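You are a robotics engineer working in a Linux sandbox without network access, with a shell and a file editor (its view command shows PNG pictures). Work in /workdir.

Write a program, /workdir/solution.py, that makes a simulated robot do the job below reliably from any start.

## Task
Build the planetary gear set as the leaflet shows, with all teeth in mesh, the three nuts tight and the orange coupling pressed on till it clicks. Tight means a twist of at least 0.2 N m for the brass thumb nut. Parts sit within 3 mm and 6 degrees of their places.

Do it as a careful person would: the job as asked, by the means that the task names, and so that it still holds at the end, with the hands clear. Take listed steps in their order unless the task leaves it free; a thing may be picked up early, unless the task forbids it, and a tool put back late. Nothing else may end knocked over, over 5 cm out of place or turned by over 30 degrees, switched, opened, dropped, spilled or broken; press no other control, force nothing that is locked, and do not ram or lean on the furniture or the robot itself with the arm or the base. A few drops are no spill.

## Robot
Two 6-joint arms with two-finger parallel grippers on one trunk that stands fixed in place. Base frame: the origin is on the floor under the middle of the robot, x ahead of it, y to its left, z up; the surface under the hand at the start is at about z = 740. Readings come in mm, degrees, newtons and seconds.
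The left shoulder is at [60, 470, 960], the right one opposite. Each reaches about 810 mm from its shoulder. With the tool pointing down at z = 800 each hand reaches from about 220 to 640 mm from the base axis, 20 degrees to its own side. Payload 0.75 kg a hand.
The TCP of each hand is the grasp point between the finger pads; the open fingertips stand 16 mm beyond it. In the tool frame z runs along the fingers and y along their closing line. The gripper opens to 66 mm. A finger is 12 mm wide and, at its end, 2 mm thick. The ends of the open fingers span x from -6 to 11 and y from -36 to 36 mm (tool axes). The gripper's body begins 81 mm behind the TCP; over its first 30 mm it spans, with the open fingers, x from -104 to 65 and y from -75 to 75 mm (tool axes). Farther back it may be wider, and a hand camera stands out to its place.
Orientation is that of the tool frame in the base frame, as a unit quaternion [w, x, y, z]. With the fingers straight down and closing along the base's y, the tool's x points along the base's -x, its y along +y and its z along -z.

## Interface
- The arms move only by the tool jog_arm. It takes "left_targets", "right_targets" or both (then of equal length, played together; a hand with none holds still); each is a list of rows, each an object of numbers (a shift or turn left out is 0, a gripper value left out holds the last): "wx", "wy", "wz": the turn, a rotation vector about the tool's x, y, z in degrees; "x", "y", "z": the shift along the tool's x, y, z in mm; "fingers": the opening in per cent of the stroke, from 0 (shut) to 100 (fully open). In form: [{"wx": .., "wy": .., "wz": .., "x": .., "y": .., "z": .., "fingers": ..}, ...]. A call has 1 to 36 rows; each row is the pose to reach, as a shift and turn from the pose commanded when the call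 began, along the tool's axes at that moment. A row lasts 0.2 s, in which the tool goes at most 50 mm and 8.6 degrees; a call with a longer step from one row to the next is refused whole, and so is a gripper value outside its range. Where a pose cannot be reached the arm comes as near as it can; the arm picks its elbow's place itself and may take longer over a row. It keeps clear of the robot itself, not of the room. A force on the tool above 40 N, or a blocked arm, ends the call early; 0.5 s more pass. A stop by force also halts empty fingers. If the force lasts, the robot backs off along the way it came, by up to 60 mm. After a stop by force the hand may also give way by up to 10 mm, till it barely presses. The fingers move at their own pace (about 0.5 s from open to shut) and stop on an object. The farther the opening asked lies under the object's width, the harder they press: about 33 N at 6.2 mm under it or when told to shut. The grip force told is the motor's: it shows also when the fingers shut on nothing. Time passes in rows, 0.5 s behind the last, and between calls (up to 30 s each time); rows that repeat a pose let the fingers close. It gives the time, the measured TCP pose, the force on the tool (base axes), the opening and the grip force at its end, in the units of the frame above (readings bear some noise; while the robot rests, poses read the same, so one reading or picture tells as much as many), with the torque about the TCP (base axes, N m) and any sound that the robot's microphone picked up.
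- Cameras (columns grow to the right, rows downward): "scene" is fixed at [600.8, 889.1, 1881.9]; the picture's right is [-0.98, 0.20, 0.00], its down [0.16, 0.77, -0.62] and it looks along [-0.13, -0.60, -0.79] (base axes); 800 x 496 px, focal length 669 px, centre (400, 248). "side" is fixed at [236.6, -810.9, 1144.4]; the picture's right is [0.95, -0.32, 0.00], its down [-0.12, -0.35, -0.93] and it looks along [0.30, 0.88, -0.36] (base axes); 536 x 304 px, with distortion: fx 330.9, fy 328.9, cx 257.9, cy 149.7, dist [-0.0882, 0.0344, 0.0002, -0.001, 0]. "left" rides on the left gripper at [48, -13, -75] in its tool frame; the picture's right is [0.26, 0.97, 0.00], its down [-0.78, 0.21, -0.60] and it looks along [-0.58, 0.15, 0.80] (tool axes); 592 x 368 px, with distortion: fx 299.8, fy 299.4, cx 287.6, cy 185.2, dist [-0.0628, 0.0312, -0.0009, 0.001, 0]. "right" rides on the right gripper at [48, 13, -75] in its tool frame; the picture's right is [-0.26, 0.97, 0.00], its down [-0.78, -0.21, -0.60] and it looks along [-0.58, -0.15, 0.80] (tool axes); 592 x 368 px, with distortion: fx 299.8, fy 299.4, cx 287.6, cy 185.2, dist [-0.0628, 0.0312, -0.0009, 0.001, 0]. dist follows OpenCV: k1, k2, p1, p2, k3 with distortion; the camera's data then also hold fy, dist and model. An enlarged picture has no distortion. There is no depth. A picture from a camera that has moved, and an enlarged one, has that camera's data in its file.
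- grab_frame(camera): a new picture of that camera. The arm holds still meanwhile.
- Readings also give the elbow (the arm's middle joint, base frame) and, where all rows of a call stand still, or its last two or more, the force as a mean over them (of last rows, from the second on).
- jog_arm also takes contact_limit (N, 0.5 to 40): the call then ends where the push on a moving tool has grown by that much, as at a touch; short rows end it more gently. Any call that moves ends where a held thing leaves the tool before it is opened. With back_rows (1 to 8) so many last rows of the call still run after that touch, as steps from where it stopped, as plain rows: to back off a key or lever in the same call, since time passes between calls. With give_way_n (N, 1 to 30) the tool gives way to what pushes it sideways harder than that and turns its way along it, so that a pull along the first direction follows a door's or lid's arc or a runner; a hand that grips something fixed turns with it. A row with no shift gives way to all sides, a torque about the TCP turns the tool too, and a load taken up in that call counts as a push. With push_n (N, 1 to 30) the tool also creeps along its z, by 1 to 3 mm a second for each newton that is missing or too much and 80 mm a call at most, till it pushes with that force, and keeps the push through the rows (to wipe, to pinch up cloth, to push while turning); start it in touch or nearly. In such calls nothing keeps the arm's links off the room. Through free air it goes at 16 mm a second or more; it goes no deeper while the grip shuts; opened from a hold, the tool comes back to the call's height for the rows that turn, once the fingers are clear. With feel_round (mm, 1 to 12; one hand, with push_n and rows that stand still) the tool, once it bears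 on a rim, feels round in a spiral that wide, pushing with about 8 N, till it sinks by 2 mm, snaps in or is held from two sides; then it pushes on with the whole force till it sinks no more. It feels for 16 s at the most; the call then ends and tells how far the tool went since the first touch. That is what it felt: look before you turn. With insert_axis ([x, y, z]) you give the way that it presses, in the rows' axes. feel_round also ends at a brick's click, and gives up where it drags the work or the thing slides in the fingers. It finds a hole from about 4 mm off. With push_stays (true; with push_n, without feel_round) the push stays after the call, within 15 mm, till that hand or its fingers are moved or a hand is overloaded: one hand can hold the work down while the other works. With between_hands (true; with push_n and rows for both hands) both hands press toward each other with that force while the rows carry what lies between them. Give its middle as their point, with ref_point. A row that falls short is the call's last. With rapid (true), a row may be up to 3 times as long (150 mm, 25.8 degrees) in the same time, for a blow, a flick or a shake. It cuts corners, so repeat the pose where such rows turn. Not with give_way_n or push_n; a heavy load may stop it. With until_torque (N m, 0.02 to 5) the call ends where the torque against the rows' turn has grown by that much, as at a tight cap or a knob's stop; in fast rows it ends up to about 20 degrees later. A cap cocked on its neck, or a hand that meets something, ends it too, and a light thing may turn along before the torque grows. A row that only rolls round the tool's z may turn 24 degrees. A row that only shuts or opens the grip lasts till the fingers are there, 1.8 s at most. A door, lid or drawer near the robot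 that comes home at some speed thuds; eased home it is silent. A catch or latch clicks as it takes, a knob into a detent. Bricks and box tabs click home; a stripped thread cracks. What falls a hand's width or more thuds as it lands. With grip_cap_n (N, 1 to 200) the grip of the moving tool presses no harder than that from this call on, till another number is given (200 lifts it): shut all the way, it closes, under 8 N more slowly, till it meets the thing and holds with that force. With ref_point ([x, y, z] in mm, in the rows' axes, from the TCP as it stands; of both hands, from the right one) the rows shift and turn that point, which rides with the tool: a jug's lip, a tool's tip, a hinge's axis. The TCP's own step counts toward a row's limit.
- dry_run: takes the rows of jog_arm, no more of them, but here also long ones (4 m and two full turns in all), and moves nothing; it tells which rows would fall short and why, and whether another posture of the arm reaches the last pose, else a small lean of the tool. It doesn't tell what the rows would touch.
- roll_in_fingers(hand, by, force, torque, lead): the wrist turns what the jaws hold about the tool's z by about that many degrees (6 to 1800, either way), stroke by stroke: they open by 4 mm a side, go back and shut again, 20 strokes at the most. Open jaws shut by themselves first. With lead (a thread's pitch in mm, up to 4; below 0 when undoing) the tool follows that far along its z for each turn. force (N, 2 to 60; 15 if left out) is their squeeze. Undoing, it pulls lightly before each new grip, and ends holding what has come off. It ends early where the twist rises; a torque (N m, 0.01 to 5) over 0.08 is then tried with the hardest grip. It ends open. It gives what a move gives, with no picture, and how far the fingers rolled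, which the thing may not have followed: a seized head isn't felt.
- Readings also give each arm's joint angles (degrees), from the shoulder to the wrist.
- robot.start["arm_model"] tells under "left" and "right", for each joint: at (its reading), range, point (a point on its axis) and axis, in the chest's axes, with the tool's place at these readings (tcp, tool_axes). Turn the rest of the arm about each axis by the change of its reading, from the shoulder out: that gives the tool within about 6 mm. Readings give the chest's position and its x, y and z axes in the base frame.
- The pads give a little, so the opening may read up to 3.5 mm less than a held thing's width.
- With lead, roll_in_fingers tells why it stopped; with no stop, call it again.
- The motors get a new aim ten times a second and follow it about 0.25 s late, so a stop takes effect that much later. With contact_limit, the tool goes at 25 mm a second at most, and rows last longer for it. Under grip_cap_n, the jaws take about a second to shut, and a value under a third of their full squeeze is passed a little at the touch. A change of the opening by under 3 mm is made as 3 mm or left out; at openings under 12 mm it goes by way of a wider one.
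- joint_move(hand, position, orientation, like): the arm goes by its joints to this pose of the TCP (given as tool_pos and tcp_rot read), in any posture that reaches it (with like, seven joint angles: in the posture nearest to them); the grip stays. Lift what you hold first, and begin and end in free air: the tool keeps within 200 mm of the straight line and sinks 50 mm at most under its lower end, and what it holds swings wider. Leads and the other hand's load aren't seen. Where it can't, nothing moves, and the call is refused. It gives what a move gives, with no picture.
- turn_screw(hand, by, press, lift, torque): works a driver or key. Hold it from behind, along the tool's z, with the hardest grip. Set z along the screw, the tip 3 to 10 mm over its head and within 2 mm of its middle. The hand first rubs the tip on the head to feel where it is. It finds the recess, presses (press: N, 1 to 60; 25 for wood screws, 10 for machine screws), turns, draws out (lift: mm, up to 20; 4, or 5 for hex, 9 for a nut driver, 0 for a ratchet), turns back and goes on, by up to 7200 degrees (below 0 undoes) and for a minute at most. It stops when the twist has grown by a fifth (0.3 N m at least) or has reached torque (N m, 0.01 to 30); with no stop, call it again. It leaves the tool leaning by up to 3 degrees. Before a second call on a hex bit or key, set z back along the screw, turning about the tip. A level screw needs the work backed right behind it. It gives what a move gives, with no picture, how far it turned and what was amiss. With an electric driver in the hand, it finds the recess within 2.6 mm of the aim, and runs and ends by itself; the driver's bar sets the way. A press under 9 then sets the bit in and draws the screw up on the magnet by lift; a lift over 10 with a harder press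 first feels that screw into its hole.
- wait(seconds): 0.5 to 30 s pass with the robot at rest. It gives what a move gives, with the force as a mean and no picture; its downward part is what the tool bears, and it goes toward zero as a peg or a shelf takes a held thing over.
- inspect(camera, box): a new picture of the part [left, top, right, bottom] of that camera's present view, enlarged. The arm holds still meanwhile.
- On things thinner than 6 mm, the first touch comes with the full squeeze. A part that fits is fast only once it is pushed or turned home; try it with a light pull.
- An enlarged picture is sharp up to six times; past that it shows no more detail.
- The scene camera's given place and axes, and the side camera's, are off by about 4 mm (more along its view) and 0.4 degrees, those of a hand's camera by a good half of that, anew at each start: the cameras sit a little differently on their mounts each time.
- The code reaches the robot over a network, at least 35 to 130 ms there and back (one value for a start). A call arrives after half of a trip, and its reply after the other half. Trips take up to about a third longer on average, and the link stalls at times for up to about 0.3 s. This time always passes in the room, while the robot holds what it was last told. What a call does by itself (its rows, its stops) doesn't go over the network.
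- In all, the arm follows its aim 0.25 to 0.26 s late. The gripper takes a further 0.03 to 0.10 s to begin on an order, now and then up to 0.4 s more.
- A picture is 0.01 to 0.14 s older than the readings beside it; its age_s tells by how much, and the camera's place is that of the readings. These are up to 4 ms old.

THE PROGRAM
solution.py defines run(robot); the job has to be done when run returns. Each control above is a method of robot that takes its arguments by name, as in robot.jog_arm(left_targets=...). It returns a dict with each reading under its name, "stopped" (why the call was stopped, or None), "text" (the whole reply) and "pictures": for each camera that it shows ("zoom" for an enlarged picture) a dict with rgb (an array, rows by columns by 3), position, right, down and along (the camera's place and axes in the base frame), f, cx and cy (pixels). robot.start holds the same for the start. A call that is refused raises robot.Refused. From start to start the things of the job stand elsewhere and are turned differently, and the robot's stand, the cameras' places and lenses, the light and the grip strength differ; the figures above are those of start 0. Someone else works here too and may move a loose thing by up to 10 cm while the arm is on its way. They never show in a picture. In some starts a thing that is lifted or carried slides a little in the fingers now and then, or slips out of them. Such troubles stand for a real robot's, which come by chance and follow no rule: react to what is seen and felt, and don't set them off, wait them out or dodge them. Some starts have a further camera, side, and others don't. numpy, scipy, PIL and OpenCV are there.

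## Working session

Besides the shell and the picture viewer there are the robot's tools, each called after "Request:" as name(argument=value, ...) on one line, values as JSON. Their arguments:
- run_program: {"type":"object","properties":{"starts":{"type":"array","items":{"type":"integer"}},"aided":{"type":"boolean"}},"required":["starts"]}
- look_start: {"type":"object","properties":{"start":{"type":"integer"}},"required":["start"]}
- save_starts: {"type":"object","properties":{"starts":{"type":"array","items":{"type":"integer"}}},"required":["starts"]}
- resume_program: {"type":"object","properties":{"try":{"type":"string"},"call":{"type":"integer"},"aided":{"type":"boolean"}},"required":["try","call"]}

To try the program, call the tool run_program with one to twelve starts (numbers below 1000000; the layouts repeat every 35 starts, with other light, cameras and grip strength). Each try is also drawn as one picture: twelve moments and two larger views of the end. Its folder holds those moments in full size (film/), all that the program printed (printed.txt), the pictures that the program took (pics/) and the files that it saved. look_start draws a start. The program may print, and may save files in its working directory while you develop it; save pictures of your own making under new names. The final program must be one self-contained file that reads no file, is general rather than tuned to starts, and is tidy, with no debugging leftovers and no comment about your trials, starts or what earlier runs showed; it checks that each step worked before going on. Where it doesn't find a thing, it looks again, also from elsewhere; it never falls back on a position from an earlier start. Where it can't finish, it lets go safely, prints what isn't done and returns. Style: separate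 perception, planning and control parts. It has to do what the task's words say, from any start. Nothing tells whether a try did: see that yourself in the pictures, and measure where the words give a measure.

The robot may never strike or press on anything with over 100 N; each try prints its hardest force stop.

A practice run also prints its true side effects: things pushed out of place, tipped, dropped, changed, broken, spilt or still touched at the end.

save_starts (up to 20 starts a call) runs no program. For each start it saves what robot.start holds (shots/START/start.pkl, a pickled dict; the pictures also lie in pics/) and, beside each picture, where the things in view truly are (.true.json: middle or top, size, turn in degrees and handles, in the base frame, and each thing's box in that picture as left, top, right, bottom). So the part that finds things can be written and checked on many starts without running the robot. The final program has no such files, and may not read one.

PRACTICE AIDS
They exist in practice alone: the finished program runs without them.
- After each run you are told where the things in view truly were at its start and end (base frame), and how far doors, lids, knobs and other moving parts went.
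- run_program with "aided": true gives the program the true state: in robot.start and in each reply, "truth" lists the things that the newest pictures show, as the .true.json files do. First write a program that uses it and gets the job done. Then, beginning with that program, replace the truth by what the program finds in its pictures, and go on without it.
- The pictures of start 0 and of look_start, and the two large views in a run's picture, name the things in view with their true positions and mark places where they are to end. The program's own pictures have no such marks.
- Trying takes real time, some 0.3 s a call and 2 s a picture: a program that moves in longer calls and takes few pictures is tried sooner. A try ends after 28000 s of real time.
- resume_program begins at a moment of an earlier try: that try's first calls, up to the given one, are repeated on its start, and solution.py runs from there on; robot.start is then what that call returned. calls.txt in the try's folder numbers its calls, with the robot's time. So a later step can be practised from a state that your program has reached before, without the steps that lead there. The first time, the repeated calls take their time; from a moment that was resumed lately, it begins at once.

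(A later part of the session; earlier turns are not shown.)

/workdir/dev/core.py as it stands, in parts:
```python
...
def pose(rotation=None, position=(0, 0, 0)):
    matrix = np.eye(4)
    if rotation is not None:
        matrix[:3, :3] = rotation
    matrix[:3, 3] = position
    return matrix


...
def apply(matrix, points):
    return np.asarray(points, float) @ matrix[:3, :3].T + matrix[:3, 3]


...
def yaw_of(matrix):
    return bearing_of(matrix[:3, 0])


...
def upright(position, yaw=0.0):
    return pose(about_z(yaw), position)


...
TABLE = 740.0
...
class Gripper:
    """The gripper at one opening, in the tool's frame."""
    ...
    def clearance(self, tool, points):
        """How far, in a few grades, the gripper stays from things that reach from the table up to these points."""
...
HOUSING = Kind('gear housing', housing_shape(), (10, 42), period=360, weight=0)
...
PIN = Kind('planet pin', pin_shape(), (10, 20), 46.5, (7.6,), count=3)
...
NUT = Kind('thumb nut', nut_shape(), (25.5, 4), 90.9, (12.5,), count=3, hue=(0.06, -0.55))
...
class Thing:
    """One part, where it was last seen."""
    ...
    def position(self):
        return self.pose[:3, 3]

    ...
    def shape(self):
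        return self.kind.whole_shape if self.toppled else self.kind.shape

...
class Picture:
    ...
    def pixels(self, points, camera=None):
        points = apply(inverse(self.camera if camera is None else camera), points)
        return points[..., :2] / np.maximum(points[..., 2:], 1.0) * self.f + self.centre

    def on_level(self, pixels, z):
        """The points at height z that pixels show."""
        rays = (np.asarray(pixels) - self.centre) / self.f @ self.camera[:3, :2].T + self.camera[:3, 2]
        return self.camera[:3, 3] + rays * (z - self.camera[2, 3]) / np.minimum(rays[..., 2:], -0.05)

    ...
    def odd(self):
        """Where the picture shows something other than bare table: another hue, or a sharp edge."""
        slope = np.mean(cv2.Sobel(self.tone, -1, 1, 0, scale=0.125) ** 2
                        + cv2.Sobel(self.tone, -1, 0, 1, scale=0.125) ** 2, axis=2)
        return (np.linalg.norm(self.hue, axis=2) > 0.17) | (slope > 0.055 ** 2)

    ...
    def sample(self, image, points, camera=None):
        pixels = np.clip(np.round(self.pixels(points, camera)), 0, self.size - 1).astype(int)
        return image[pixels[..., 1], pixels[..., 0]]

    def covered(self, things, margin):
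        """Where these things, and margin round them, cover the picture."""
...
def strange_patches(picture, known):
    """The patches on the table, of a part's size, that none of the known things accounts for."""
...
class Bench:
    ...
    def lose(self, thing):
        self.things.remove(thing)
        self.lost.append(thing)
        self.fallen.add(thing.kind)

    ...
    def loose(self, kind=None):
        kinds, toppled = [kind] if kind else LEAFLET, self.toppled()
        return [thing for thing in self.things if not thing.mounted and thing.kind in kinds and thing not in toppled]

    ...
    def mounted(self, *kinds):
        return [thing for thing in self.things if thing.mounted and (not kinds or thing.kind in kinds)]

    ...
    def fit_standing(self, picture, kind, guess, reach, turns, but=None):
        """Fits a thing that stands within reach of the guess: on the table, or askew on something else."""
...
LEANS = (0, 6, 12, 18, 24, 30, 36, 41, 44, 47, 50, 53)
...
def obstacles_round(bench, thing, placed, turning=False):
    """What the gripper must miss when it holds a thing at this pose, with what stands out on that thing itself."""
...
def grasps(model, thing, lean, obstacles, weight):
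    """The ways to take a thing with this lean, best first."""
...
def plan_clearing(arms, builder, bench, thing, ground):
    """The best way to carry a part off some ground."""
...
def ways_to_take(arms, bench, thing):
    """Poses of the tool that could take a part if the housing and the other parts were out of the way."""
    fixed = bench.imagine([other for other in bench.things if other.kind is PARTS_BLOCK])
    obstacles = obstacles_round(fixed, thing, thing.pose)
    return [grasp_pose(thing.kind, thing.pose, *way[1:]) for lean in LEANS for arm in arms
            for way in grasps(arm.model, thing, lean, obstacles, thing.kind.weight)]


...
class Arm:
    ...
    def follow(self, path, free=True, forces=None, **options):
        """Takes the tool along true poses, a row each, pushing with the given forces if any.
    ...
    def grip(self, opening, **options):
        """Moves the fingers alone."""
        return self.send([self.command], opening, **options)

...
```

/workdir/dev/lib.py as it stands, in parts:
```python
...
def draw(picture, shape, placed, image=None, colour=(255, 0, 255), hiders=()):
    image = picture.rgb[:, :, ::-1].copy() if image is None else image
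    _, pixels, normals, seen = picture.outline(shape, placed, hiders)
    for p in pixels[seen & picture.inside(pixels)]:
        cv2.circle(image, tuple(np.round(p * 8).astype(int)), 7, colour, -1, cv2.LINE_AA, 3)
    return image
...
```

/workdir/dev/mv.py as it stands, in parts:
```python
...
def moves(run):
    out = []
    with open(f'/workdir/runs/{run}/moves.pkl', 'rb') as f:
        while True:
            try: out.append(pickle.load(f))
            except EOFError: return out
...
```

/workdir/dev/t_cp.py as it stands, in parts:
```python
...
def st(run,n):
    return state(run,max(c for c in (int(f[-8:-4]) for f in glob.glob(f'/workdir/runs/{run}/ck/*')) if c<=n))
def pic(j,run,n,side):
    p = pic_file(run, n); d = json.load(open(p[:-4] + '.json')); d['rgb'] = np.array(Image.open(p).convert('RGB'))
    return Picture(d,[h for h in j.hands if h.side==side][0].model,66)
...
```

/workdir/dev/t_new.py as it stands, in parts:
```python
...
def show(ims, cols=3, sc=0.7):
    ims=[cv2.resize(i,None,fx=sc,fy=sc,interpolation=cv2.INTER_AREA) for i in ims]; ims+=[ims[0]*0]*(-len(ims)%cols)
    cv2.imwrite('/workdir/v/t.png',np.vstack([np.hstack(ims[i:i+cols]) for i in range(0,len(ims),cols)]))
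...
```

View /workdir/v/t.png

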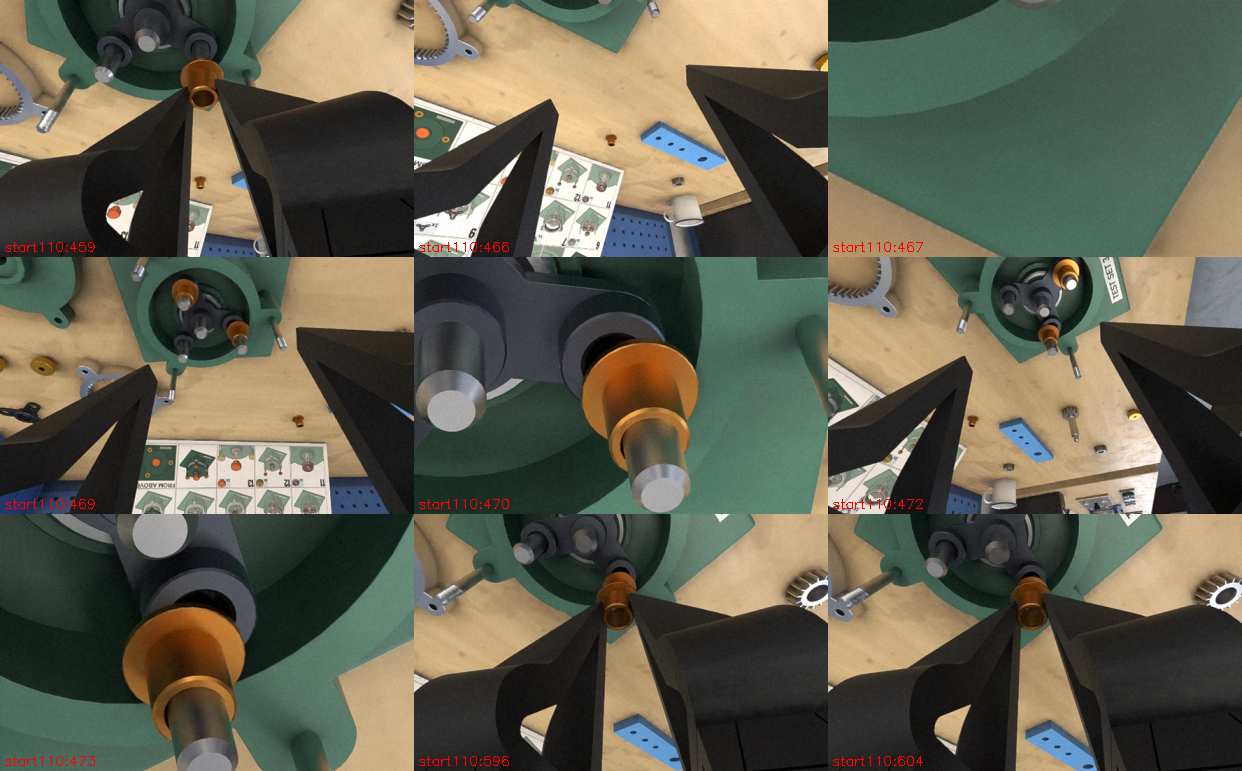

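```bash
cd /workdir/dev; cat > t_j.py <<'EOF'
import pickle,sys,numpy as np
np.set_printoptions(linewidth=200,suppress=True,precision=2)
def load(f):
    out=[]
    with open(f,'rb') as h:
        while True:
            try: out.append(pickle.load(h))
            except EOFError: return out
if __name__=='__main__':
  run,a,b=sys.argv[1],int(sys.argv[2]),int(sys.argv[3])
  F={f['n']:f for f in load(f'/workdir/runs/{run}/follow.pkl')}
  for n,k,kw,r in load(f'/workdir/runs/{run}/moves.pkl'):
    if a<=n<=b:
        side=kw.get('hand') or [x for x in kw if x.endswith('targets')][0].split('_')[0]
        rows=kw.get(side+'_targets',[])
        print(n,k,len(rows),rows and {x:round(v,1) for x,v in rows[-1].items()},r[side+'_tool_pos'],r[side+'_joint angles'],r['stopped'], r[side+'_wrist_force'])
        if n in F: f=F[n]; print('    goal',f['goal'],'got',f['got'],'cmd',f['cmd'],f['tracked'],f['sag'])
EOF
python t_j.py 052_start110 443 468; grep -E "^46[0-3] " ../runs/052_start110/texts.txt | sed 's/.*chest axes[^\\]*//' | cut -c1-300
```

```text
444 jog_arm 24 {'x': -83.0, 'y': 231.9, 'z': 120.0, 'wx': -12.6, 'wy': 0.4, 'wz': -50.8} [259.5, 129.9, 811.7] [69.4, 62.7, 0.0, 34.7, 7.2, 71.0, -35.8] None [0.5, 0.4, 2.6]
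    goal [ 69.5   63.25  33.62   7.25  71.71 -35.88] got [ 69.44  62.84  34.45   7.25  71.19 -35.69] cmd [ 69.57  62.66  33.74   7.31  71.43 -35.89] True [ 0.06 -0.03  0.4   0.04 -0.19 -0.03]
446 jog_arm 4 {'x': 0.4, 'y': -12.6, 'z': 18.4, 'wx': 0.4, 'wy': -0.3, 'wz': 0.0} [266.8, 135.7, 788.6] [69.0, 69.7, 0.0, 25.1, 7.1, 74.1, -35.9] None [0.2, 2.3, 1.4]
    goal [ 69.03  69.64  25.12   7.19  73.81 -36.1 ] got [ 69.02  69.77  24.96   7.12  74.19 -35.91] cmd [ 68.83  69.24  24.04   7.21  74.18 -36.18] True [ 0.05  0.01  0.35  0.04 -0.04  0.03]
447 jog_arm 5 {'x': 6.3, 'y': 1.7, 'z': 25.0, 'wx': -0.1, 'wy': 0.1, 'wz': -0.0} [267.0, 134.7, 765.8] [69.0, 70.6, 0.0, 27.7, 7.2, 70.5, -36.4] None [-2.5, -7.6, 2.5]
    goal [ 69.03  71.46  25.79   7.27  71.33 -36.4 ] got [ 68.98  70.74  27.4    7.23  70.7  -36.4 ] cmd [ 68.9   71.01  25.4    7.33  71.21 -36.55] True [ 0.05 -0.41  1.49  0.02 -0.39  0.03]
448 jog_arm 2 {'x': -5.2, 'y': 0.4, 'z': -3.7, 'wx': 0.3, 'wy': -0.6, 'wz': -0.4} [267.7, 136.9, 769.3] [69.0, 70.6, 0.0, 27.2, 7.2, 70.5, -36.6] None [-8.2, -19.7, 2.1]
    goal [ 69.03  71.46  25.79   7.27  71.33 -36.4 ] got [ 69.01  70.45  27.4    7.16  70.31 -36.61] cmd [ 69.13  71.46  23.66   7.35  71.85 -36.54] True [ 0.04 -1.07  2.62 -0.01 -1.06  0.03]
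449 jog_arm 2 {'x': 0.2, 'y': 0.3, 'z': 1.2, 'wx': -0.2, 'wy': 0.1, 'wz': 0.2} [266.9, 137.9, 769.2] [69.1, 70.6, 0.0, 27.0, 7.2, 70.4, -36.6] None [1.0, 2.2, 2.4]
    goal [ 69.03  71.46  25.79   7.27  71.33 -36.4 ] got [ 69.09  70.58  27.17   7.22  70.25 -36.54] cmd [ 69.14  72.14  22.5    7.39  72.54 -36.3 ] True [ 0.06 -1.62  3.58 -0.02 -1.77 -0.02]
450 jog_arm 1 {'x': 0.0, 'y': 0.0, 'z': 0.0, 'wx': 0.0, 'wy': 0.0, 'wz': 0.0, 'fingers': 0.0} [267.1, 138.5, 769.2] [69.1, 70.6, 0.0, 27.1, 7.2, 70.2, -36.6] None [3.2, 7.4, 4.0]
451 jog_arm 6 {'x': -19.6, 'y': -5.4, 'z': -58.6, 'wx': 1.7, 'wy': -2.1, 'wz': -0.5} [269.0, 141.8, 809.7] [69.1, 69.1, 0.0, 22.5, 6.8, 75.5, -35.9] None [6.2, 16.7, -5.0]
    goal [ 69.08  67.92  25.85   7.14  73.96 -36.1 ] got [ 69.09  68.97  22.77   6.86  75.29 -35.82] cmd [ 69.14  66.93  21.59   7.05  75.91 -35.95] True [ 0.06 -0.93  1.26 -0.11 -0.86  0.07]
453 jog_arm 24 {'x': 209.1, 'y': -70.1, 'z': -75.8, 'wx': 10.9, 'wy': 5.3, 'wz': 49.0} [388.1, -50.5, 852.1] [52.2, 34.3, 0.0, 80.8, -0.7, 52.6, -1.3] None [-0.4, 1.9, 3.6]
    goal [52.21 33.04 82.28 -0.87 51.41 -1.35] got [52.15 34.28 80.79 -0.61 52.6  -1.33] cmd [52.01 33.8  80.98 -0.85 52.11 -1.31] True [ 0.06 -0.09  0.23 -0.03 -0.06  0.07]
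456 jog_arm 3 {'x': -6.6, 'y': 1.9, 'z': -14.9, 'wx': 0.5, 'wy': -3.5, 'wz': -0.1} [389.4, -50.9, 851.8] [52.2, 33.4, 0.0, 82.7, -1.4, 49.8, -0.9] None [9.6, 11.6, -3.6]
    goal [52.37 33.21 83.25 -1.53 49.33 -0.57] got [52.24 33.44 82.68 -1.41 49.79 -0.79] cmd [52.46 31.14 83.01 -1.61 49.21 -0.53] True [ 0.02 -0.02 -0.08  0.01  0.16  0.01]
458 jog_arm 2 {'x': 1.3, 'y': 0.3, 'z': 0.7, 'wx': 0.0, 'wy': -0.0, 'wz': -0.1} [387.9, -51.6, 850.4] [52.3, 33.3, 0.0, 83.2, -1.4, 49.4, -0.8] None [8.9, 11.3, -3.6]
    goal [52.36 33.19 83.33 -1.53 49.25 -0.64] got [52.32 33.3  83.22 -1.42 49.39 -0.79] cmd [52.49 31.04 83.42 -1.66 48.89 -0.52] True [ 0.01  0.01 -0.11  0.04  0.2  -0.04]
460 jog_arm 5 {'x': 11.4, 'y': 0.9, 'z': 26.5, 'wx': -0.0, 'wy': 2.0, 'wz': -0.0} [387.2, -51.9, 839.0] [52.5, 34.3, 0.0, 83.8, -1.8, 48.0, -0.5] None [1.8, 2.2, 3.5]
    goal [52.36 34.13 83.79 -1.56 47.88 -0.6 ] got [52.45 34.27 83.91 -1.78 47.84 -0.42] cmd [52.51 33.95 83.92 -1.73 47.47 -0.42] True [ 0.01  0.01 -0.11  0.04  0.2  -0.04]
461 jog_arm 7 {'x': 3.5, 'y': -2.0, 'z': 13.4, 'wx': -0.1, 'wy': 0.0, 'wz': 0.2} [387.2, -51.9, 824.5] [52.4, 35.7, 0.0, 84.5, -1.8, 46.0, -0.5] None [0.5, 1.4, 3.5]
    goal [52.36 35.44 84.39 -1.63 45.96 -0.5 ] got [52.42 35.7  84.42 -1.73 45.99 -0.59] cmd [52.18 35.26 84.53 -1.54 45.55 -0.61] True [ 0.01  0.01 -0.11  0.04  0.2  -0.04]
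462 jog_arm 2 {'x': -18.8, 'y': -0.9, 'z': -14.2, 'wx': 0.1, 'wy': -1.7, 'wz': 0.0} [397.2, -45.8, 838.5] [51.9, 35.7, 0.0, 81.5, -1.5, 47.8, -1.0] None [-1.0, -2.0, 1.6]
    goal [52.42 35.7  84.42 -1.73 45.99 -0.59] got [51.96 35.7  81.59 -1.61 47.67 -0.87] cmd [52.2  35.26 80.87 -1.58 47.55 -0.61] True [ 0.06 -1.62  3.58 -0.02 -1.77 -0.02]
463 jog_arm 1 {'x': 0.0, 'y': 0.0, 'z': 0.0, 'wx': 0.0, 'wy': 0.0, 'wz': 0.0, 'fingers': 30.9} [397.5, -44.9, 838.5] [52.1, 35.7, 0.0, 81.5, -1.9, 47.5, -0.7] None [-3.2, -5.6, 0.8]
464 jog_arm 7 {'x': -26.6, 'y': -2.6, 'z': -49.8, 'wx': 0.2, 'wy': -1.9, 'wz': -0.1} [403.2, -38.3, 876.3] [52.1, 34.1, 0.0, 76.5, -1.9, 53.9, -0.6] None [1.1, 0.1, -5.5]
    goal [52.05 32.78 79.62 -1.69 52.25 -0.89] got [52.08 34.17 76.52 -1.92 53.92 -0.49] cmd [52.15 32.2  75.32 -1.53 54.24 -1.02] True [ 0.06 -1.62  3.58 -0.02 -1.77 -0.02]
465 jog_arm 3 {'x': -18.8, 'y': -2.2, 'z': -40.3, 'wx': 0.2, 'wy': -0.1, 'wz': 0.2} [407.3, -31.9, 919.5] [52.0, 33.1, 0.0, 69.7, -1.4, 61.9, -1.3] None [0.6, 0.2, -6.8]
    goal [52.08 31.62 72.94 -1.76 60.04 -0.8 ] got [52.04 33.06 69.83 -1.42 61.71 -1.2 ] cmd [52.14 31.04 68.64 -1.61 62.02 -0.93] True [ 0.06 -1.62  3.58 -0.02 -1.77 -0.02]
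468 jog_arm 13 {'x': 75.0, 'y': 24.7, 'z': -15.7, 'wx': 4.8, 'wy': 3.3, 'wz': 29.3} [344.6, -76.2, 921.1] [56.8, 21.2, 0.0, 88.8, -7.6, 58.8, 36.5] None [3.9, 5.5, -2.4]
    goal [56.79 19.74 92.27 -7.49 57.03 36.35] got [56.83 21.19 88.82 -7.67 58.74 36.72] cmd [56.89 19.4  88.71 -7.59 58.59 36.51] True [ 0.08 -0.62  0.97 -0.08 -0.56  0.13]
\nstops so far: 21, the hardest at 40 N"
\nstops so far: 21, the hardest at 40 N"
\nstops so far: 21, the hardest at 40 N"
\nstops so far: 21, the hardest at 40 N"
```

```bash
cd /workdir/dev; cat > t_a.py <<'EOF'
from t_cp import *
j=st('052_start106',724); b=j.bench
for t in b.things:
    if not t.mounted or t.kind is HOUSING: print(t.kind.name,t.position.round(),round(yaw_of(t.pose)))
nut=b.loose(NUT)[0]
for arm in j.hands:
    for lean in LEANS:
        g=grasps(arm.model,nut,lean,obstacles_round(b,nut,nut.pose),NUT.weight)
        g0=grasps(arm.model,nut,lean,np.zeros((0,3))+1e4,NUT.weight)
        g1=grasps(arm.model,nut,lean,b.table.clutter,NUT.weight)
        print(arm.side,lean,[(round(x.cost,1),round(x.heading)) for x in g[:4]],'|',[(round(x.cost,1),round(x.heading)) for x in g1[:6]],'|',[(round(x.cost,1),round(x.heading)) for x in g0[:6]])
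EOF
OMP_NUM_THREADS=1 python t_a.py
```

```text
gear housing [455. 173. 739.] -91
parts block [546. 411. 740.] 90
thumb nut [600.  66. 740.] 0
orange coupling [ 323. -283.  740.] 9
left 0 [] | [] | []
left 6 [] | [] | []
left 12 [] | [] | []
left 18 [] | [] | []
left 24 [] | [(np.float64(3.6), -37)] | [(np.float64(3.6), -37)]
left 30 [] | [(np.float64(3.8), -37), (np.float64(3.9), -22), (np.float64(3.9), -52), (np.float64(4.4), -7), (np.float64(4.5), -67)] | [(np.float64(3.8), -37), (np.float64(3.9), -22), (np.float64(3.9), -52), (np.float64(4.4), -7), (np.float64(4.5), -67)]
left 36 [] | [(np.float64(4.8), -22), (np.float64(4.8), -52), (np.float64(5.0), -37), (np.float64(5.1), -7), (np.float64(5.1), -67)] | [(np.float64(4.8), -22), (np.float64(4.8), -52), (np.float64(5.0), -37), (np.float64(5.1), -7), (np.float64(5.1), -67)]
left 41 [] | [(np.float64(6.0), -7), (np.float64(6.0), -67), (np.float64(6.3), -22), (np.float64(6.4), -52), (np.float64(6.6), -37)] | [(np.float64(6.0), -7), (np.float64(6.0), -67), (np.float64(6.3), -22), (np.float64(6.4), -52), (np.float64(6.6), -37)]
left 44 [] | [(np.float64(6.5), -7), (np.float64(6.6), -67), (np.float64(6.9), 8), (np.float64(6.9), -82), (np.float64(7.3), -22), (np.float64(7.3), -52)] | [(np.float64(6.5), -7), (np.float64(6.6), -67), (np.float64(6.9), 8), (np.float64(6.9), -82), (np.float64(7.3), -22), (np.float64(7.3), -52)]
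left 47 [] | [(np.float64(7.2), -7), (np.float64(7.2), -67), (np.float64(7.4), 8), (np.float64(7.4), -82), (np.float64(8.3), -22), (np.float64(8.3), -52)] | [(np.float64(7.2), -7), (np.float64(7.2), -67), (np.float64(7.4), 8), (np.float64(7.4), -82), (np.float64(8.3), -22), (np.float64(8.3), -52)]
left 50 [] | [(np.float64(7.8), -7), (np.float64(7.9), 8), (np.float64(7.9), -67), (np.float64(7.9), -82), (np.float64(9.3), -22), (np.float64(9.4), -52)] | [(np.float64(7.8), -7), (np.float64(7.9), 8), (np.float64(7.9), -67), (np.float64(7.9), -82), (np.float64(9.3), -22), (np.float64(9.4), -52)]
left 53 [] | [(np.float64(8.7), 8), (np.float64(8.7), -82), (np.float64(8.8), -7), (np.float64(8.9), -67), (np.float64(10.7), -22), (np.float64(10.7), -52)] | [(np.float64(8.7), 8), (np.float64(8.7), -82), (np.float64(8.8), -7), (np.float64(8.9), -67), (np.float64(10.7), -22), (np.float64(10.7), -52)]
right 0 [] | [] | []
right 6 [] | [] | []
right 12 [] | [] | []
right 18 [] | [] | []
right 24 [] | [] | []
right 30 [] | [] | []
right 36 [] | [] | []
right 41 [] | [] | []
right 44 [] | [] | []
right 47 [] | [] | []
right 50 [] | [] | []
right 53 [] | [] | []
```

View /workdir/runs/052_start106/map.png

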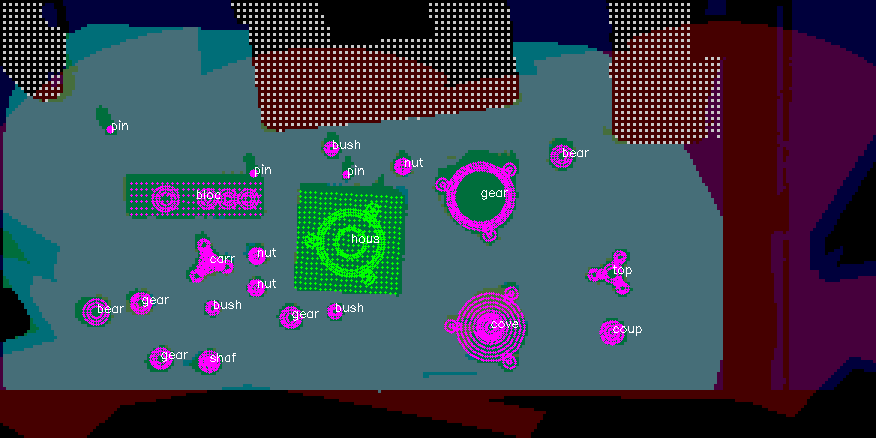

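```bash
cd /workdir/dev; cat > t_a.py <<'EOF'
from t_cp import *
for n in (357,588,646,724):
  j=st('052_start106',n); b=j.bench
  nut=max(b.loose(NUT),key=lambda t:t.position[0]); W=ways_to_take(j.hands,b,nut); g=Gripper(NUT.grip[0]+12)
  print(n,len(W),max(g.clearance(t,np.vstack([x.crown for x in b.mounted()])) for t in W), bool(plan_clearing(j.hands,j.builder,b,nut,nut.crown)))
EOF
OMP_NUM_THREADS=1 python t_a.py; cd ..; for s in 109 105 101 134 123; do echo "== $s"; grep -B4 -E "MISHAP" runs/052_start$s/log.txt | grep -v identify | cut -c1-135; done
```

```text
357 41 2.0 True
588 41 2.0 True
646 41 2.0 True
724 41 0.0 False
== 109
 258  394.9   asm 0.77 n202 [-0.4  0.2 -0.2] carrier 0.68 178.9
 259  394.9  seated 0.78 n82 [ 0.8 -0.1 -0.4 -0.8 -2.  -0. ]
 259  394.9 MOUNT left planet pin (727 388) cost 3.4 head -7 lean 24 -> (453 135)
 261  401.4  loose 0.18 [-5.2 -7.3 -0.   0.   0.  -0. ]
 261  401.4 !! MISHAP the planet pin is not where it was
--
 274  416.7 scanned left (590 461) missing 0
 274  416.7 CARRY left planet pin (763 351) cost 8.9 head -22 lean 44 -> (590 480) tilt 90>0
 276  423.0  loose 0.26 [-8.5 -4.9  9.3 -3.   5.2  0. ]
 276  423.0 !! MISHAP the planet pin is not where it was
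--
 283  431.7 scanned left (589 345) missing 0
 283  431.7 CARRY left planet pin (775 382) cost 8.6 head 8 lean 44 -> (560 490) tilt 90>0
 285  437.5  loose 0.27 [-1.2 -0.7 12.3 -3.   5.2  0. ]
 285  437.5 !! MISHAP the planet pin is not where it was
--
 337  508.9   asm 0.76 n285 [ 0. -0. -0.] carrier 0.63 174.5
 338  508.9  seated 0.86 n90 [-0.  -0.3  1.  -0.2  0.1 -0. ]
 338  508.9 MOUNT left bronze bush (635 303) cost 1.1 head -16 lean 6 -> (453 133)
 340  514.3  loose 0.29 [ -6.4 -13.2  -0.1   0.   -0.    0. ]
 340  514.3 !! MISHAP the bronze bush is not where it was
== 105
 154  244.6 housing fit 0.80 n310 (410 133) -92
 156  248.7 housing fit 0.81 n285 (411 132) -92
 156  248.7 MOUNT left large bearing (371 450) cost 4.0 head -4 lean 0 -> (411 132)
 158  255.5  loose 0.86 [-0.8  0.3  1.   0.  -0.  -0. ]
 163  262.8 !! MISHAP the fingers missed the large bearing
 163  262.8 MOUNT left large bearing (370 450) cost 4.0 head 11 lean 0 -> (411 132)
 165  265.4  loose 0.05 [10.2  9.5 -1.  -0.   0.  -0. ]
 165  265.4 !! MISHAP the large bearing is not where it was
--
 418  593.0   asm 0.72 n259 [-0.1  0.1  0.1] carrier 0.60 61.9
 419  593.0  seated 0.84 n81 [ 0.3  0.1  0.6  0.5  0.8 -4.3]
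 419  593.0 DRAG right ring gear (539 -130) cost 19.8 head 73 lean 0 -> (473 -151) side 1
 422  604.6  loose 0.20 [-9.6 -2.6 -0.1 -0.  -0.  -0.6]
 422  604.6 !! MISHAP the ring gear is not where it was
--
 512  788.5  ~off l [ -2.3   6.  -12.4] [0.04, 1.2, 0.2, -0.42, 0.4, 1.0] sag [-0.1, 0.9, -0.0, -0.1, 0.2, 0.4] True
 513  788.5  held 0.78 n28 [ 1.5 -0.2 -0.2 -1.  -0.3 -0.2]
 514  793.8 !! STOP stopped in row 21 (left hand): the held thing left the tool; the commanded pose is now the measured one
 514  793.8  ~off l [-30.8 -30.   23.3] [-7.93, -2.39, -2.25, 11.99, 4.02, -26.19] sag [-0.1, 0.9, -0.0, -0.1, 0.2, 0.4] False
 514  793.8 !! MISHAP the ring gear slipped out of the fingers
--
 522  803.2   asm 0.67 n229 [ 0.2 -0.2 -0.4] carrier 0.50 63.0
 523  803.2  seated 0.29 n133 [ 0.4 -0.  11.3  0.4 -2.1 -0.3]
 525  809.9   asm 0.61 n202 [-0.  -0.2  0.3] carrier 0.46 63.1
 526  809.9  seated 0.25 n138 [-0.2  0.3 26.2  0.4  0.1 -0.1]
 526  809.9 !! MISHAP the ring gear does not sit in its place
--
 719 1125.6 MOUNT left small bearing (288 -28) cost 4.0 head -65 lean 0 -> (410 132)
 722 1137.7  loose 0.86 [ 0.1  0.   0.2  0.   0.  -0. ]
 725 1142.4  gripped w 33.6 F 32.6 err [-0.7  0.9 -1.3]
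 726 1144.4 !! STOP stopped in row 6 (left hand): the held thing left the tool; the commanded pose is now the measured one
 726 1144.4 !! MISHAP the small bearing slipped out of the fingers
== 101
  94  136.9 CARRY left thumb nut (393 246) cost 0.2 head -34 lean 0 -> (380 310)
  96  147.1  loose 0.74 [ 0.9 -1.1  0.2  0.  -0.   0. ]
  99  151.0  gripped w 24.7 F 32.4 err [ 0.4 -0.1 -0.6]
 100  153.3 !! STOP stopped in row 6 (left hand): the held thing left the tool; the commanded pose is now the measured one
 100  153.3 !! MISHAP the thumb nut slipped out of the fingers
--
 465  681.9  gripped w 24.4 F 33.0 err [-0.3 -0.2 -0.3]
 467  683.7  held 0.95 n76 [-0.2  0.6  0.4  0.4  0.   0. ]
 468  685.7 !! STOP stopped in row 5 (left hand): the held thing left the tool; the commanded pose is now the measured one
 468  685.7  ~off l [-147.9 -319.3   96.6] [-38.84, 17.12, -52.42, 0.21, 35.7, -0.05] sag [0.1, -0.2, 0.3, -0.0, -0.2, -0.0] False
 468  685.7 !! MISHAP the thumb nut slipped out of the fingers
--
 473  696.0 CARRY right thumb nut (296 22) cost 36.8 head -11 lean 50 -> (327 -13) tilt 179>90
 474  724.4  ~off r [-3.5  2.6  1. ] [0.3, -0.14, -0.24, 0.52, -0.14, 0.07] sag [-0.0, 0.3, 0.3, 0.5, -0.3, -0.3] True
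 475  724.4  loose 0.70 [-0.2 -2.1 -0.1  0.7  0.3 12.2]
 477  727.0  ~off r [-0.4  1.3 12.3] [0.04, -1.57, 0.42, 0.37, 0.44, -0.59] sag [-0.0, 0.2, 0.4, 0.5, -0.5, -0.2] False
 478  728.7 !! MISHAP the fingers missed the thumb nut
--
 710 1144.9 CARRY right small bearing (237 -215) cost 9.5 head 160 lean 0 -> (290 -30)
 713 1162.2  loose 0.67 [-0.2  0.5  0.5 -0.   0.  -0. ]
 716 1166.5  gripped w 33.3 F 33.3 err [ 0.5 -0.2 -1. ]
 717 1168.3 !! STOP stopped in row 5 (right hand): the held thing left the tool; the commanded pose is now the measured one
 717 1168.3 !! MISHAP the small bearing slipped out of the fingers
--
 901 1488.4  gripped w 24.7 F 33.5 err [-0.2 -0.7 -0.3]
 903 1490.1  held 0.93 n76 [-0.1  0.9  0.5  0.6  0.1 -0. ]
 904 1492.2 !! STOP stopped in row 5 (left hand): the held thing left the tool; the commanded pose is now the measured one
 904 1492.2  ~off l [  8.9 161.3   6.2] [16.67, -18.62, 28.1, -0.12, -9.51, 59.66] sag [-0.0, 0.0, 0.0, 0.0, -0.0, 0.2] False
 904 1492.2 !! MISHAP the thumb nut slipped out of the fingers
== 134
 829 1272.2 MOUNT left thumb nut (290 -30) cost 0.3 head -65 lean 0 -> (445 228)
 831 1274.7  loose 0.83 [-0.2 -0.5 -0.2 -0.  -0.   0. ]
 835 1279.6  gripped w 24.8 F 33.1 err [-0.6  0.5  0.8]
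 836 1282.0 !! STOP stopped in row 6 (left hand): the held thing left the tool; the commanded pose is now the measured one
 836 1282.0 !! MISHAP the thumb nut slipped out of the fingers
--
 851 1321.8  held 0.91 n100 [-0.1  0.   0.  -0.  -0.1 -0. ]
 852 1323.1  sink 6.0 [  0.8 -23.8   4.   -9.3  -6.2   8.5] F [-9.4 -9.7  1.3]
 853 1324.1  sink -3.0 [ -8.5 -19.7   5.4  -8.4  -5.8   8.5] F [ 6.2  5.6 -0.4]
 854 1324.9  sink -6.0 [ -7.7 -20.    5.3  -7.8  -5.4   7.9] F [-0.8  0.2  2. ]
 854 1324.9 !! MISHAP the thumb nut does not come down on the table
== 123
 154  236.6 DRAG left gear housing (606 69) cost 11.7 head 24 lean 24 -> (465 197) side 1
 155  244.2  ~off l [-2.9 -0.4 -4.1] [-0.07, -0.84, 2.32, -0.37, -1.23, -0.17] sag [0.0, -0.6, 0.2, -0.1, -1.0, -0.2] True
 157  245.6  ~off l [-1.5  2.5 -3.7] [0.08, 0.49, -0.39, -0.05, 0.85, 0.26] sag [0.0, -0.3, 0.0, -0.2, -0.4, -0.1] True
 158  247.6  ~off l [-2.5  2.6 -8.7] [-0.01, 0.75, 0.07, 0.08, 0.35, 0.25] sag [0.0, 0.1, 0.1, -0.1, -0.3, -0.0] True
 159  249.3 !! MISHAP the fingers missed the gear housing
```

```bash
cd /workdir; sed -n '/^ 261 /,/^ 300 /p' runs/052_start109/log.txt | cut -c1-190; sed -n '/^ 836 /,/^ 885 /p' runs/052_start134/log.txt | cut -c1-170;  sed -n '/^ 526 /,/^ 560 /p' runs/052_start105/log.txt | cut -c1-170; cd dev; python t_j.py 052_start105 159 163
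```

```text
 261  401.4  loose 0.18 [-5.2 -7.3 -0.   0.   0.  -0. ]
 261  401.4 !! MISHAP the planet pin is not where it was
 261  401.4 SEARCH planet pin
 264  405.4 identify (677 316) a381 r18 bronze bush [0.18, -0.25] | bronze bush 0.80 n96 planet pin 0.43 n82 planet gear 0.33 n83 0.7s
 265  405.4 identify (741 368) a153 r10 None  | planet pin 0.77 n80 bronze bush 0.27 n98 TOPPLED90 planet pin 0.26 n72 0.4s
 266  405.4 identify (713 371) a43 r9 None  | planet pin 0.75 n80 bronze bush 0.14 n98 thumb nut 0.13 n80 0.2s
 266  405.4 scanned left (589 418) missing 1
 269  410.8 identify (742 377) a136 r11 None  | planet pin 0.73 n78 TOPPLED90 planet pin 0.58 n72 bronze bush 0.26 n99 0.4s
 270  410.8 identify (711 366) a41 r7 None  | planet pin 0.30 n78 bronze bush 0.17 n99 thumb nut 0.14 n80 0.2s
 270  410.8 scanned left (587 350) missing 1
 273  416.7 identify (746 360) a223 r12 planet pin [-0.07, 0.22] | planet pin 0.75 n76 TOPPLED90 planet pin 0.56 n72 thumb nut 0.21 n80 0.4s
 274  416.7 identify (710 378) a42 r8 None  | planet pin 0.30 n76 bronze bush 0.13 n99 thumb nut 0.11 n80 0.2s
 274  416.7 scanned left (590 461) missing 0
 274  416.7 CARRY left planet pin (763 351) cost 8.9 head -22 lean 44 -> (590 480) tilt 90>0
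 276  423.0  loose 0.26 [-8.5 -4.9  9.3 -3.   5.2  0. ]
 276  423.0 !! MISHAP the planet pin is not where it was
 276  423.0 SEARCH planet pin
 279  426.7 identify (748 369) a139 r10 None  | planet pin 0.74 n78 TOPPLED90 planet pin 0.56 n72 bronze bush 0.28 n99 0.5s
 280  426.7 identify (712 370) a42 r9 None  | planet pin 0.72 n59 bronze bush 0.18 n99 thumb nut 0.14 n77 0.2s
 280  426.7 scanned left (590 394) missing 1
 283  431.7 identify (745 376) a172 r15 planet pin [-0.06, 0.2] | planet pin 0.75 n76 TOPPLED90 planet pin 0.54 n72 bronze bush 0.19 n98 0.4s
 283  431.7 scanned left (589 345) missing 0
 283  431.7 CARRY left planet pin (775 382) cost 8.6 head 8 lean 44 -> (560 490) tilt 90>0
 285  437.5  loose 0.27 [-1.2 -0.7 12.3 -3.   5.2  0. ]
 285  437.5 !! MISHAP the planet pin is not where it was
 285  437.5 SEARCH planet pin
 288  441.3 identify (751 367) a146 r10 None  | planet pin 0.73 n77 TOPPLED90 planet pin 0.55 n72 bronze bush 0.22 n98 0.3s
 288  441.3 scanned left (590 417) missing 1
 291  445.1 identify (744 375) a141 r11 None  | planet pin 0.73 n78 TOPPLED90 planet pin 0.59 n72 bronze bush 0.27 n99 0.3s
 292  445.1 identify (711 368) a44 r9 None  | planet pin 0.29 n72 bronze bush 0.14 n99 thumb nut 0.13 n80 0.2s
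 292  445.1 scanned left (589 365) missing 1
 295  451.2 identify (754 354) a143 r10 planet pin [-0.35, 0.52] | planet pin 0.75 n76 TOPPLED90 planet pin 0.54 n72 thumb nut 0.22 n80 0.4s
 295  451.2 scanned left (588 477) missing 0
 295  451.2 MOUNT left planet pin (724 370) cost 3.4 head -9 lean 24 -> (453 135)
 297  456.4  loose 0.75 [-1.5  0.7  0.2 -0.  -0.1 -0. ]
 300  460.5  gripped w 8.6 F 32.4 err [-0.7 -0.1 -2. ]
 836 1282.0 !! STOP stopped in row 6 (left hand): the held thing left the tool; the commanded pose is now the measured one
 836 1282.0 !! MISHAP the thumb nut slipped out of the fingers
 836 1282.0 SEARCH thumb nut
 840 1286.1 identify (325 -16) a742 r22 thumb nut [0.1, -0.63] | TOPPLED180 thumb nut 0.76 n114 thumb nut 0.50 n80 planet gear 0.46 n88 0.7s
 840 1286.1 scanned left (282 17) missing 0
 840 1286.1 CARRY right thumb nut (326 -18) cost 36.7 head -15 lean 50 -> (337 -22) tilt 180>90
 843 1310.3  loose 0.84 [  0.3   0.8  -0.4   0.1   0.3 -12. ]
 847 1315.2  gripped w 24.4 F 32.6 err [-0.3  0.4 -0.5]
 849 1317.0  held 0.94 n100 [ 0.9 -0.1  0.1 -0.1 -0.2 -0. ]
 850 1321.8  ~off r [ -6.  -10.3   4.1] [3.42, -10.04, 15.98, -12.72, -6.37, 5.36] sag [-0.2, -0.1, 0.5, 0.7, -0.5, -0.2] False
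 851 1321.8  held 0.91 n100 [-0.1  0.   0.  -0.  -0.1 -0. ]
 852 1323.1  sink 6.0 [  0.8 -23.8   4.   -9.3  -6.2   8.5] F [-9.4 -9.7  1.3]
 853 1324.1  sink -3.0 [ -8.5 -19.7   5.4  -8.4  -5.8   8.5] F [ 6.2  5.6 -0.4]
 854 1324.9  sink -6.0 [ -7.7 -20.    5.3  -7.8  -5.4   7.9] F [-0.8  0.2  2. ]
 854 1324.9 !! MISHAP the thumb nut does not come down on the table
 859 1336.5  held 0.91 n101 [-0.9  0.6  0.4  1.3  2.7  0.1]
 860 1338.0  sink 6.0 [ 5.7 -7.  -3.2  0.2  0.1  0.6] F [ 4.  12.8 -4.9]
 861 1340.1  sink -3.0 [-0.8 -1.1 -3.7 -0.  -0.4  0.8] F [-1.3 -2.5  5.1]
 864 1344.3 SEARCH thumb nut
 865 1348.3  ~off r [ 0.5 -1.3  4.7] [0.21, -0.05, -0.81, -0.86, 0.95, 0.11] sag [-0.2, -0.0, -0.0, 0.3, 0.1, -0.2] True
 867 1348.3 identify (321 32) a830 r24 thumb nut [0.08, -0.67] | thumb nut 0.89 n80 TOPPLED49 thumb nut 0.40 n83 planet pin 0.27 n82 0.7s
 867 1348.3 scanned right (315 -29) missing 0
 867 1348.3 MOUNT left thumb nut (320 33) cost 0.3 head -59 lean 0 -> (445 228)
 870 1359.1  loose 0.76 [-0.8  0.3 -0.3 -0.   0.   0. ]
 873 1363.2  gripped w 24.4 F 33.1 err [ 0.2 -0.3  0.7]
 875 1365.0  held 0.90 n76 [-0.  -0.   0.7  0.6  0.  -0. ]
 877 1370.3  held 0.94 n76 [-0.   0.   0.   0.1  0.1 -0. ]
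 878 1370.3  align [ 2.3  0.2 20.7 -0.   0.1  0.1] asm 0.72 n116 [ 0.7 -0.4 -0. ] carrier 0.00 -176.2
 880 1371.8  align [ 1.8 -0.3 17.8 -0.   0.1  0.1] asm 0.73 n113 [ 0.5 -0.5 -0.3] carrier 0.00 -176.2
 882 1372.9  align [ 0.6 -0.6 16.4 -0.1  0.   0. ] asm 0.73 n109 [ 0.4 -0.2 -0. ] carrier 0.00 -176.2
 883 1374.8  sink 5.5 [-0.4 -0.4  9.2 -0.1 -0.4  0. ] F [-1.2  2.2 11.3]
 884 1374.8  held 0.94 n76 [-0.  -0.  -0.  -0.   0.1 -0. ]
 885 1378.9  ! work 1.5 4 [-1.2  0.6  6.5  0.3  0.1 -0.3] F [-3.5  2.5  5.6]
 526  809.9  seated 0.25 n138 [-0.2  0.3 26.2  0.4  0.1 -0.1]
 526  809.9 !! MISHAP the ring gear does not sit in its place
 526  809.9 SEARCH ring gear
 529  814.3 identify (654 -391) a2327 r97 None  | ring gear 0.20 n68 1.5s
 530  814.3 identify (393 44) a1358 r88 ring gear [-0.1, 0.19] | ring gear 0.25 n86 1.8s
 531  814.3 identify (268 42) a652 r27 None  | thumb nut 0.04 n80 sun gear shaft 0.04 n94 carrier top 0.03 n168 0.5s
 531  814.3 scanned left (362 141) missing 0
 531  814.3 CHECK housing
 533  820.8 MOUNT left ring gear (380 87) cost 6.7 head -80 lean 30 -> (410 133)
 535  832.1  seated 0.69 n133 [-47.8 -26.2  -7.4  14.4 -36.8  38.2]
 535  832.1  loose 0.69 [-0.5 -0.  -0.3  0.1  0.2 -0.1]
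 538  836.7  gripped w 12.3 F 32.9 err [ 0.6  1.3 -1.7]
 539  836.7  held 0.53 n66 [0.5 0.4 0.4 0.3 1.  1.1]
 542  857.4  sink 158.2 [  1.4   4.5 149.    1.6   0.2   0.5] F [-8.6  5.1 -6.5]
 543  857.4  held 0.61 n67 [ 0.8  0.3  0.5 -0.1 -0.1  0.3]
 544  857.4  align [  2.6   5.1 148.7   1.6   0.3   0.7] asm 0.70 n39 [-0.2 -0.2  0.1] carrier 0.48 63.8
 545  860.1  ~off l [-0.   2.4 -6.5] [-0.1, 0.48, 0.28, 0.93, -0.15, -1.06] sag [-0.1, 0.2, 0.2, 0.5, -0.0, -0.7] True
 546  860.1  align [  1.7   3.6 148.8   1.4  -0.2   0.6] asm 0.70 n42 [-0.4 -0.5  0.1] carrier 0.44 64.2
 547  862.2  ~off l [-1.   1.8 -4.6] [0.0, 0.43, 0.17, 0.36, 0.26, -0.15] sag [-0.1, 0.4, 0.2, 0.6, 0.0, -0.8] True
 548  862.2  align [ -0.4   3.1 151.    1.    0.3  -0.1] asm 0.74 n46 [-0.2 -0.4  0.1] carrier 0.32 65.2
 550  864.0  align [ -0.5   1.3 152.4   0.5   0.3   0.2] asm 0.75 n43 [-0.4 -0.4  0.1] carrier 0.00 65.2
 552  865.4  align [ -1.3   1.8 153.9   0.5   0.4  -0.2] asm 0.75 n41 [-0.2 -0.4  0.1] carrier 0.00 65.2
 554  871.7  align [ 0.2  1.1 52.5  0.2 -0.1  0.1] asm 0.79 n60 [ 0.1 -0.3  0.2] carrier 0.50 64.4
 556  873.3  align [ 0.8 -0.3 51.2 -0.1 -0.1  0.4] asm 0.79 n61 [ 0.3 -0.5  0.3] carrier 0.54 63.6
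 557  875.5  sink 40.0 [ 0.3 -0.2 41.3 -0.5 -0.5 -0.3] F [ 0.3  0.5 -1.6]
 558  875.5  held 0.56 n68 [-0.  -0.1 -0.4  0.3 -0.  -0. ]
 560  877.8  align [ 0.1  0.6 24.8 -0.4 -0.3 -0.5] asm 0.74 n62 [ 0.3 -0.4  0.2] carrier 0.57 64.0
159 jog_arm 4 {'x': 1.6, 'y': 1.6, 'z': 25.7, 'wx': -0.3, 'wy': 0.0, 'wz': -0.4} [377.3, 448.4, 779.5] [2.5, 17.8, 0.0, 128.0, 3.8, 34.0, -3.2] None [0.7, -0.4, 3.8]
    goal [ -2.63  17.64 128.17  -3.51  34.02   2.79] got [ -2.6   17.83 128.01  -3.68  33.93   2.97] cmd [ -2.74  17.57 128.13  -3.42  33.71   2.51] True [-0.04 -0.01  0.05 -0.11 -0.01  0.19]
160 jog_arm 4 {'x': 0.5, 'y': 1.0, 'z': 17.9, 'wx': -0.2, 'wy': 0.0, 'wz': -0.1} [376.6, 448.8, 761.9] [2.6, 20.9, 0.0, 128.4, 3.9, 30.4, -2.8] None [0.6, 0.7, 3.5]
    goal [ -2.65  20.86 128.32  -3.56  30.65   2.84] got [ -2.61  20.82 128.39  -3.83  30.44   2.74] cmd [ -2.76  20.71 128.34  -3.42  30.37   2.49] True [-0.03 -0.03  0.08 -0.19 -0.07  0.17]
161 jog_arm 1 {'x': 0.0, 'y': 0.0, 'z': 0.0, 'wx': 0.0, 'wy': 0.0, 'wz': 0.0, 'fingers': 0.0} [376.2, 448.8, 761.1] [2.7, 21.0, 0.0, 128.4, 3.8, 30.4, -2.7] None [-3.4, 0.2, 2.3]
162 jog_arm 1 {'x': 0.0, 'y': 0.0, 'z': 0.0, 'wx': 0.0, 'wy': 0.0, 'wz': 0.0, 'fingers': 81.8} [375.8, 448.8, 760.9] [2.7, 21.0, 0.0, 128.4, 3.5, 30.4, -2.5] None [2.3, 0.5, 2.1]
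163 jog_arm 6 {'x': -7.6, 'y': -1.4, 'z': -53.9, 'wx': 0.3, 'wy': -1.4, 'wz': -0.2} [376.4, 447.9, 806.4] [2.8, 13.3, 0.0, 127.4, 3.0, 39.3, -2.0] None [0.1, -0.8, -7.1]
    goal [ -2.64  13.25 127.63  -3.48  39.     2.38] got [ -2.77  13.3  127.42  -3.08  39.26   2.02] cmd [ -2.52  11.87 126.78  -3.23  39.34   2.06] True [-0.03 -0.03  0.08 -0.19 -0.07  0.17]
```

```bash
cd /workdir/dev; grep -n inspect ../runs/052_start109/calls.txt | awk -F'[: ]+' '$2>=262 && $2<=296 || $3>=262 && $3<=296' | head -3; cat > t_a.py <<'EOF'
from t_new import *
run='052_start109'; j=st(run,259); b=j.bench; b.lose([t for t in b.things if t.kind is PIN and t.position[0]>700][0]); ims=[]
for w,c in ((263,265),(268,269),(272,273),(278,279),(282,283),(294,295)):
    wide,close=pic(j,run,w,'left'),pic(j,run,c,'left')
    for patch in strange_patches(wide,b.things):
        if patch.spot[0]<735 or patch.area>300: continue
        kind=PIN; spot = close.on_level(close.pixels(patch.spot), TABLE + kind.height / 2)
        reach = min(max(0.6 * patch.radius, 0.8 * kind.radius - 0.5 * patch.radius) + 6, 90)
        fit=b.fit_standing(close, kind, upright([*spot[:2], TABLE]), reach, range(0, kind.period or 1, 4)); thing=Thing(kind,fit.pose)
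        hue = np.median(close.sample(close.hue, apply(fit.pose, kind.shape.faces)), axis=0)
        body, near = wide.covered([thing], 0.0), wide.covered([thing], 4.0)
        round_it = wide.covered([thing], 12.0) & ~near & ~wide.covered(b.things, 3.0)
        print(w,patch.spot.round(),fit.pose[:3,3].round(),round(fit.score,2),fit.count,hue.round(2),'near %.2f odd %.2f round %.2f'%(near[patch.mask].mean(),wide.odd[body].mean(),wide.odd[round_it].mean()))
        ims.append(draw(close,thing.shape,thing.pose,None,(255,0,255),()))
show(ims,3,0.6)
EOF
OMP_NUM_THREADS=1 python t_a.py
```

```text
179:179 287.2 s inspect
181:181 291.3 s inspect
263:263 405.5 s inspect
263 [741. 368. 750.] [723. 371. 740.] 0.77 80 [-0.25  0.44] near 1.00 odd 0.42 round 0.00
268 [742. 377. 750.] [723. 371. 740.] 0.73 78 [-0.16  0.3 ] near 1.00 odd 0.39 round 0.00
272 [746. 360. 750.] [723. 371. 740.] 0.75 76 [-0.36  0.53] near 1.00 odd 0.43 round 0.00
278 [748. 369. 750.] [723. 371. 740.] 0.74 78 [-0.28  0.47] near 1.00 odd 0.36 round 0.00
282 [745. 376. 750.] [723. 371. 740.] 0.75 76 [-0.23  0.41] near 1.00 odd 0.40 round 0.00
294 [754. 354. 750.] [724. 370. 740.] 0.75 76 [-0.35  0.52] near 1.00 odd 0.47 round 0.00
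```

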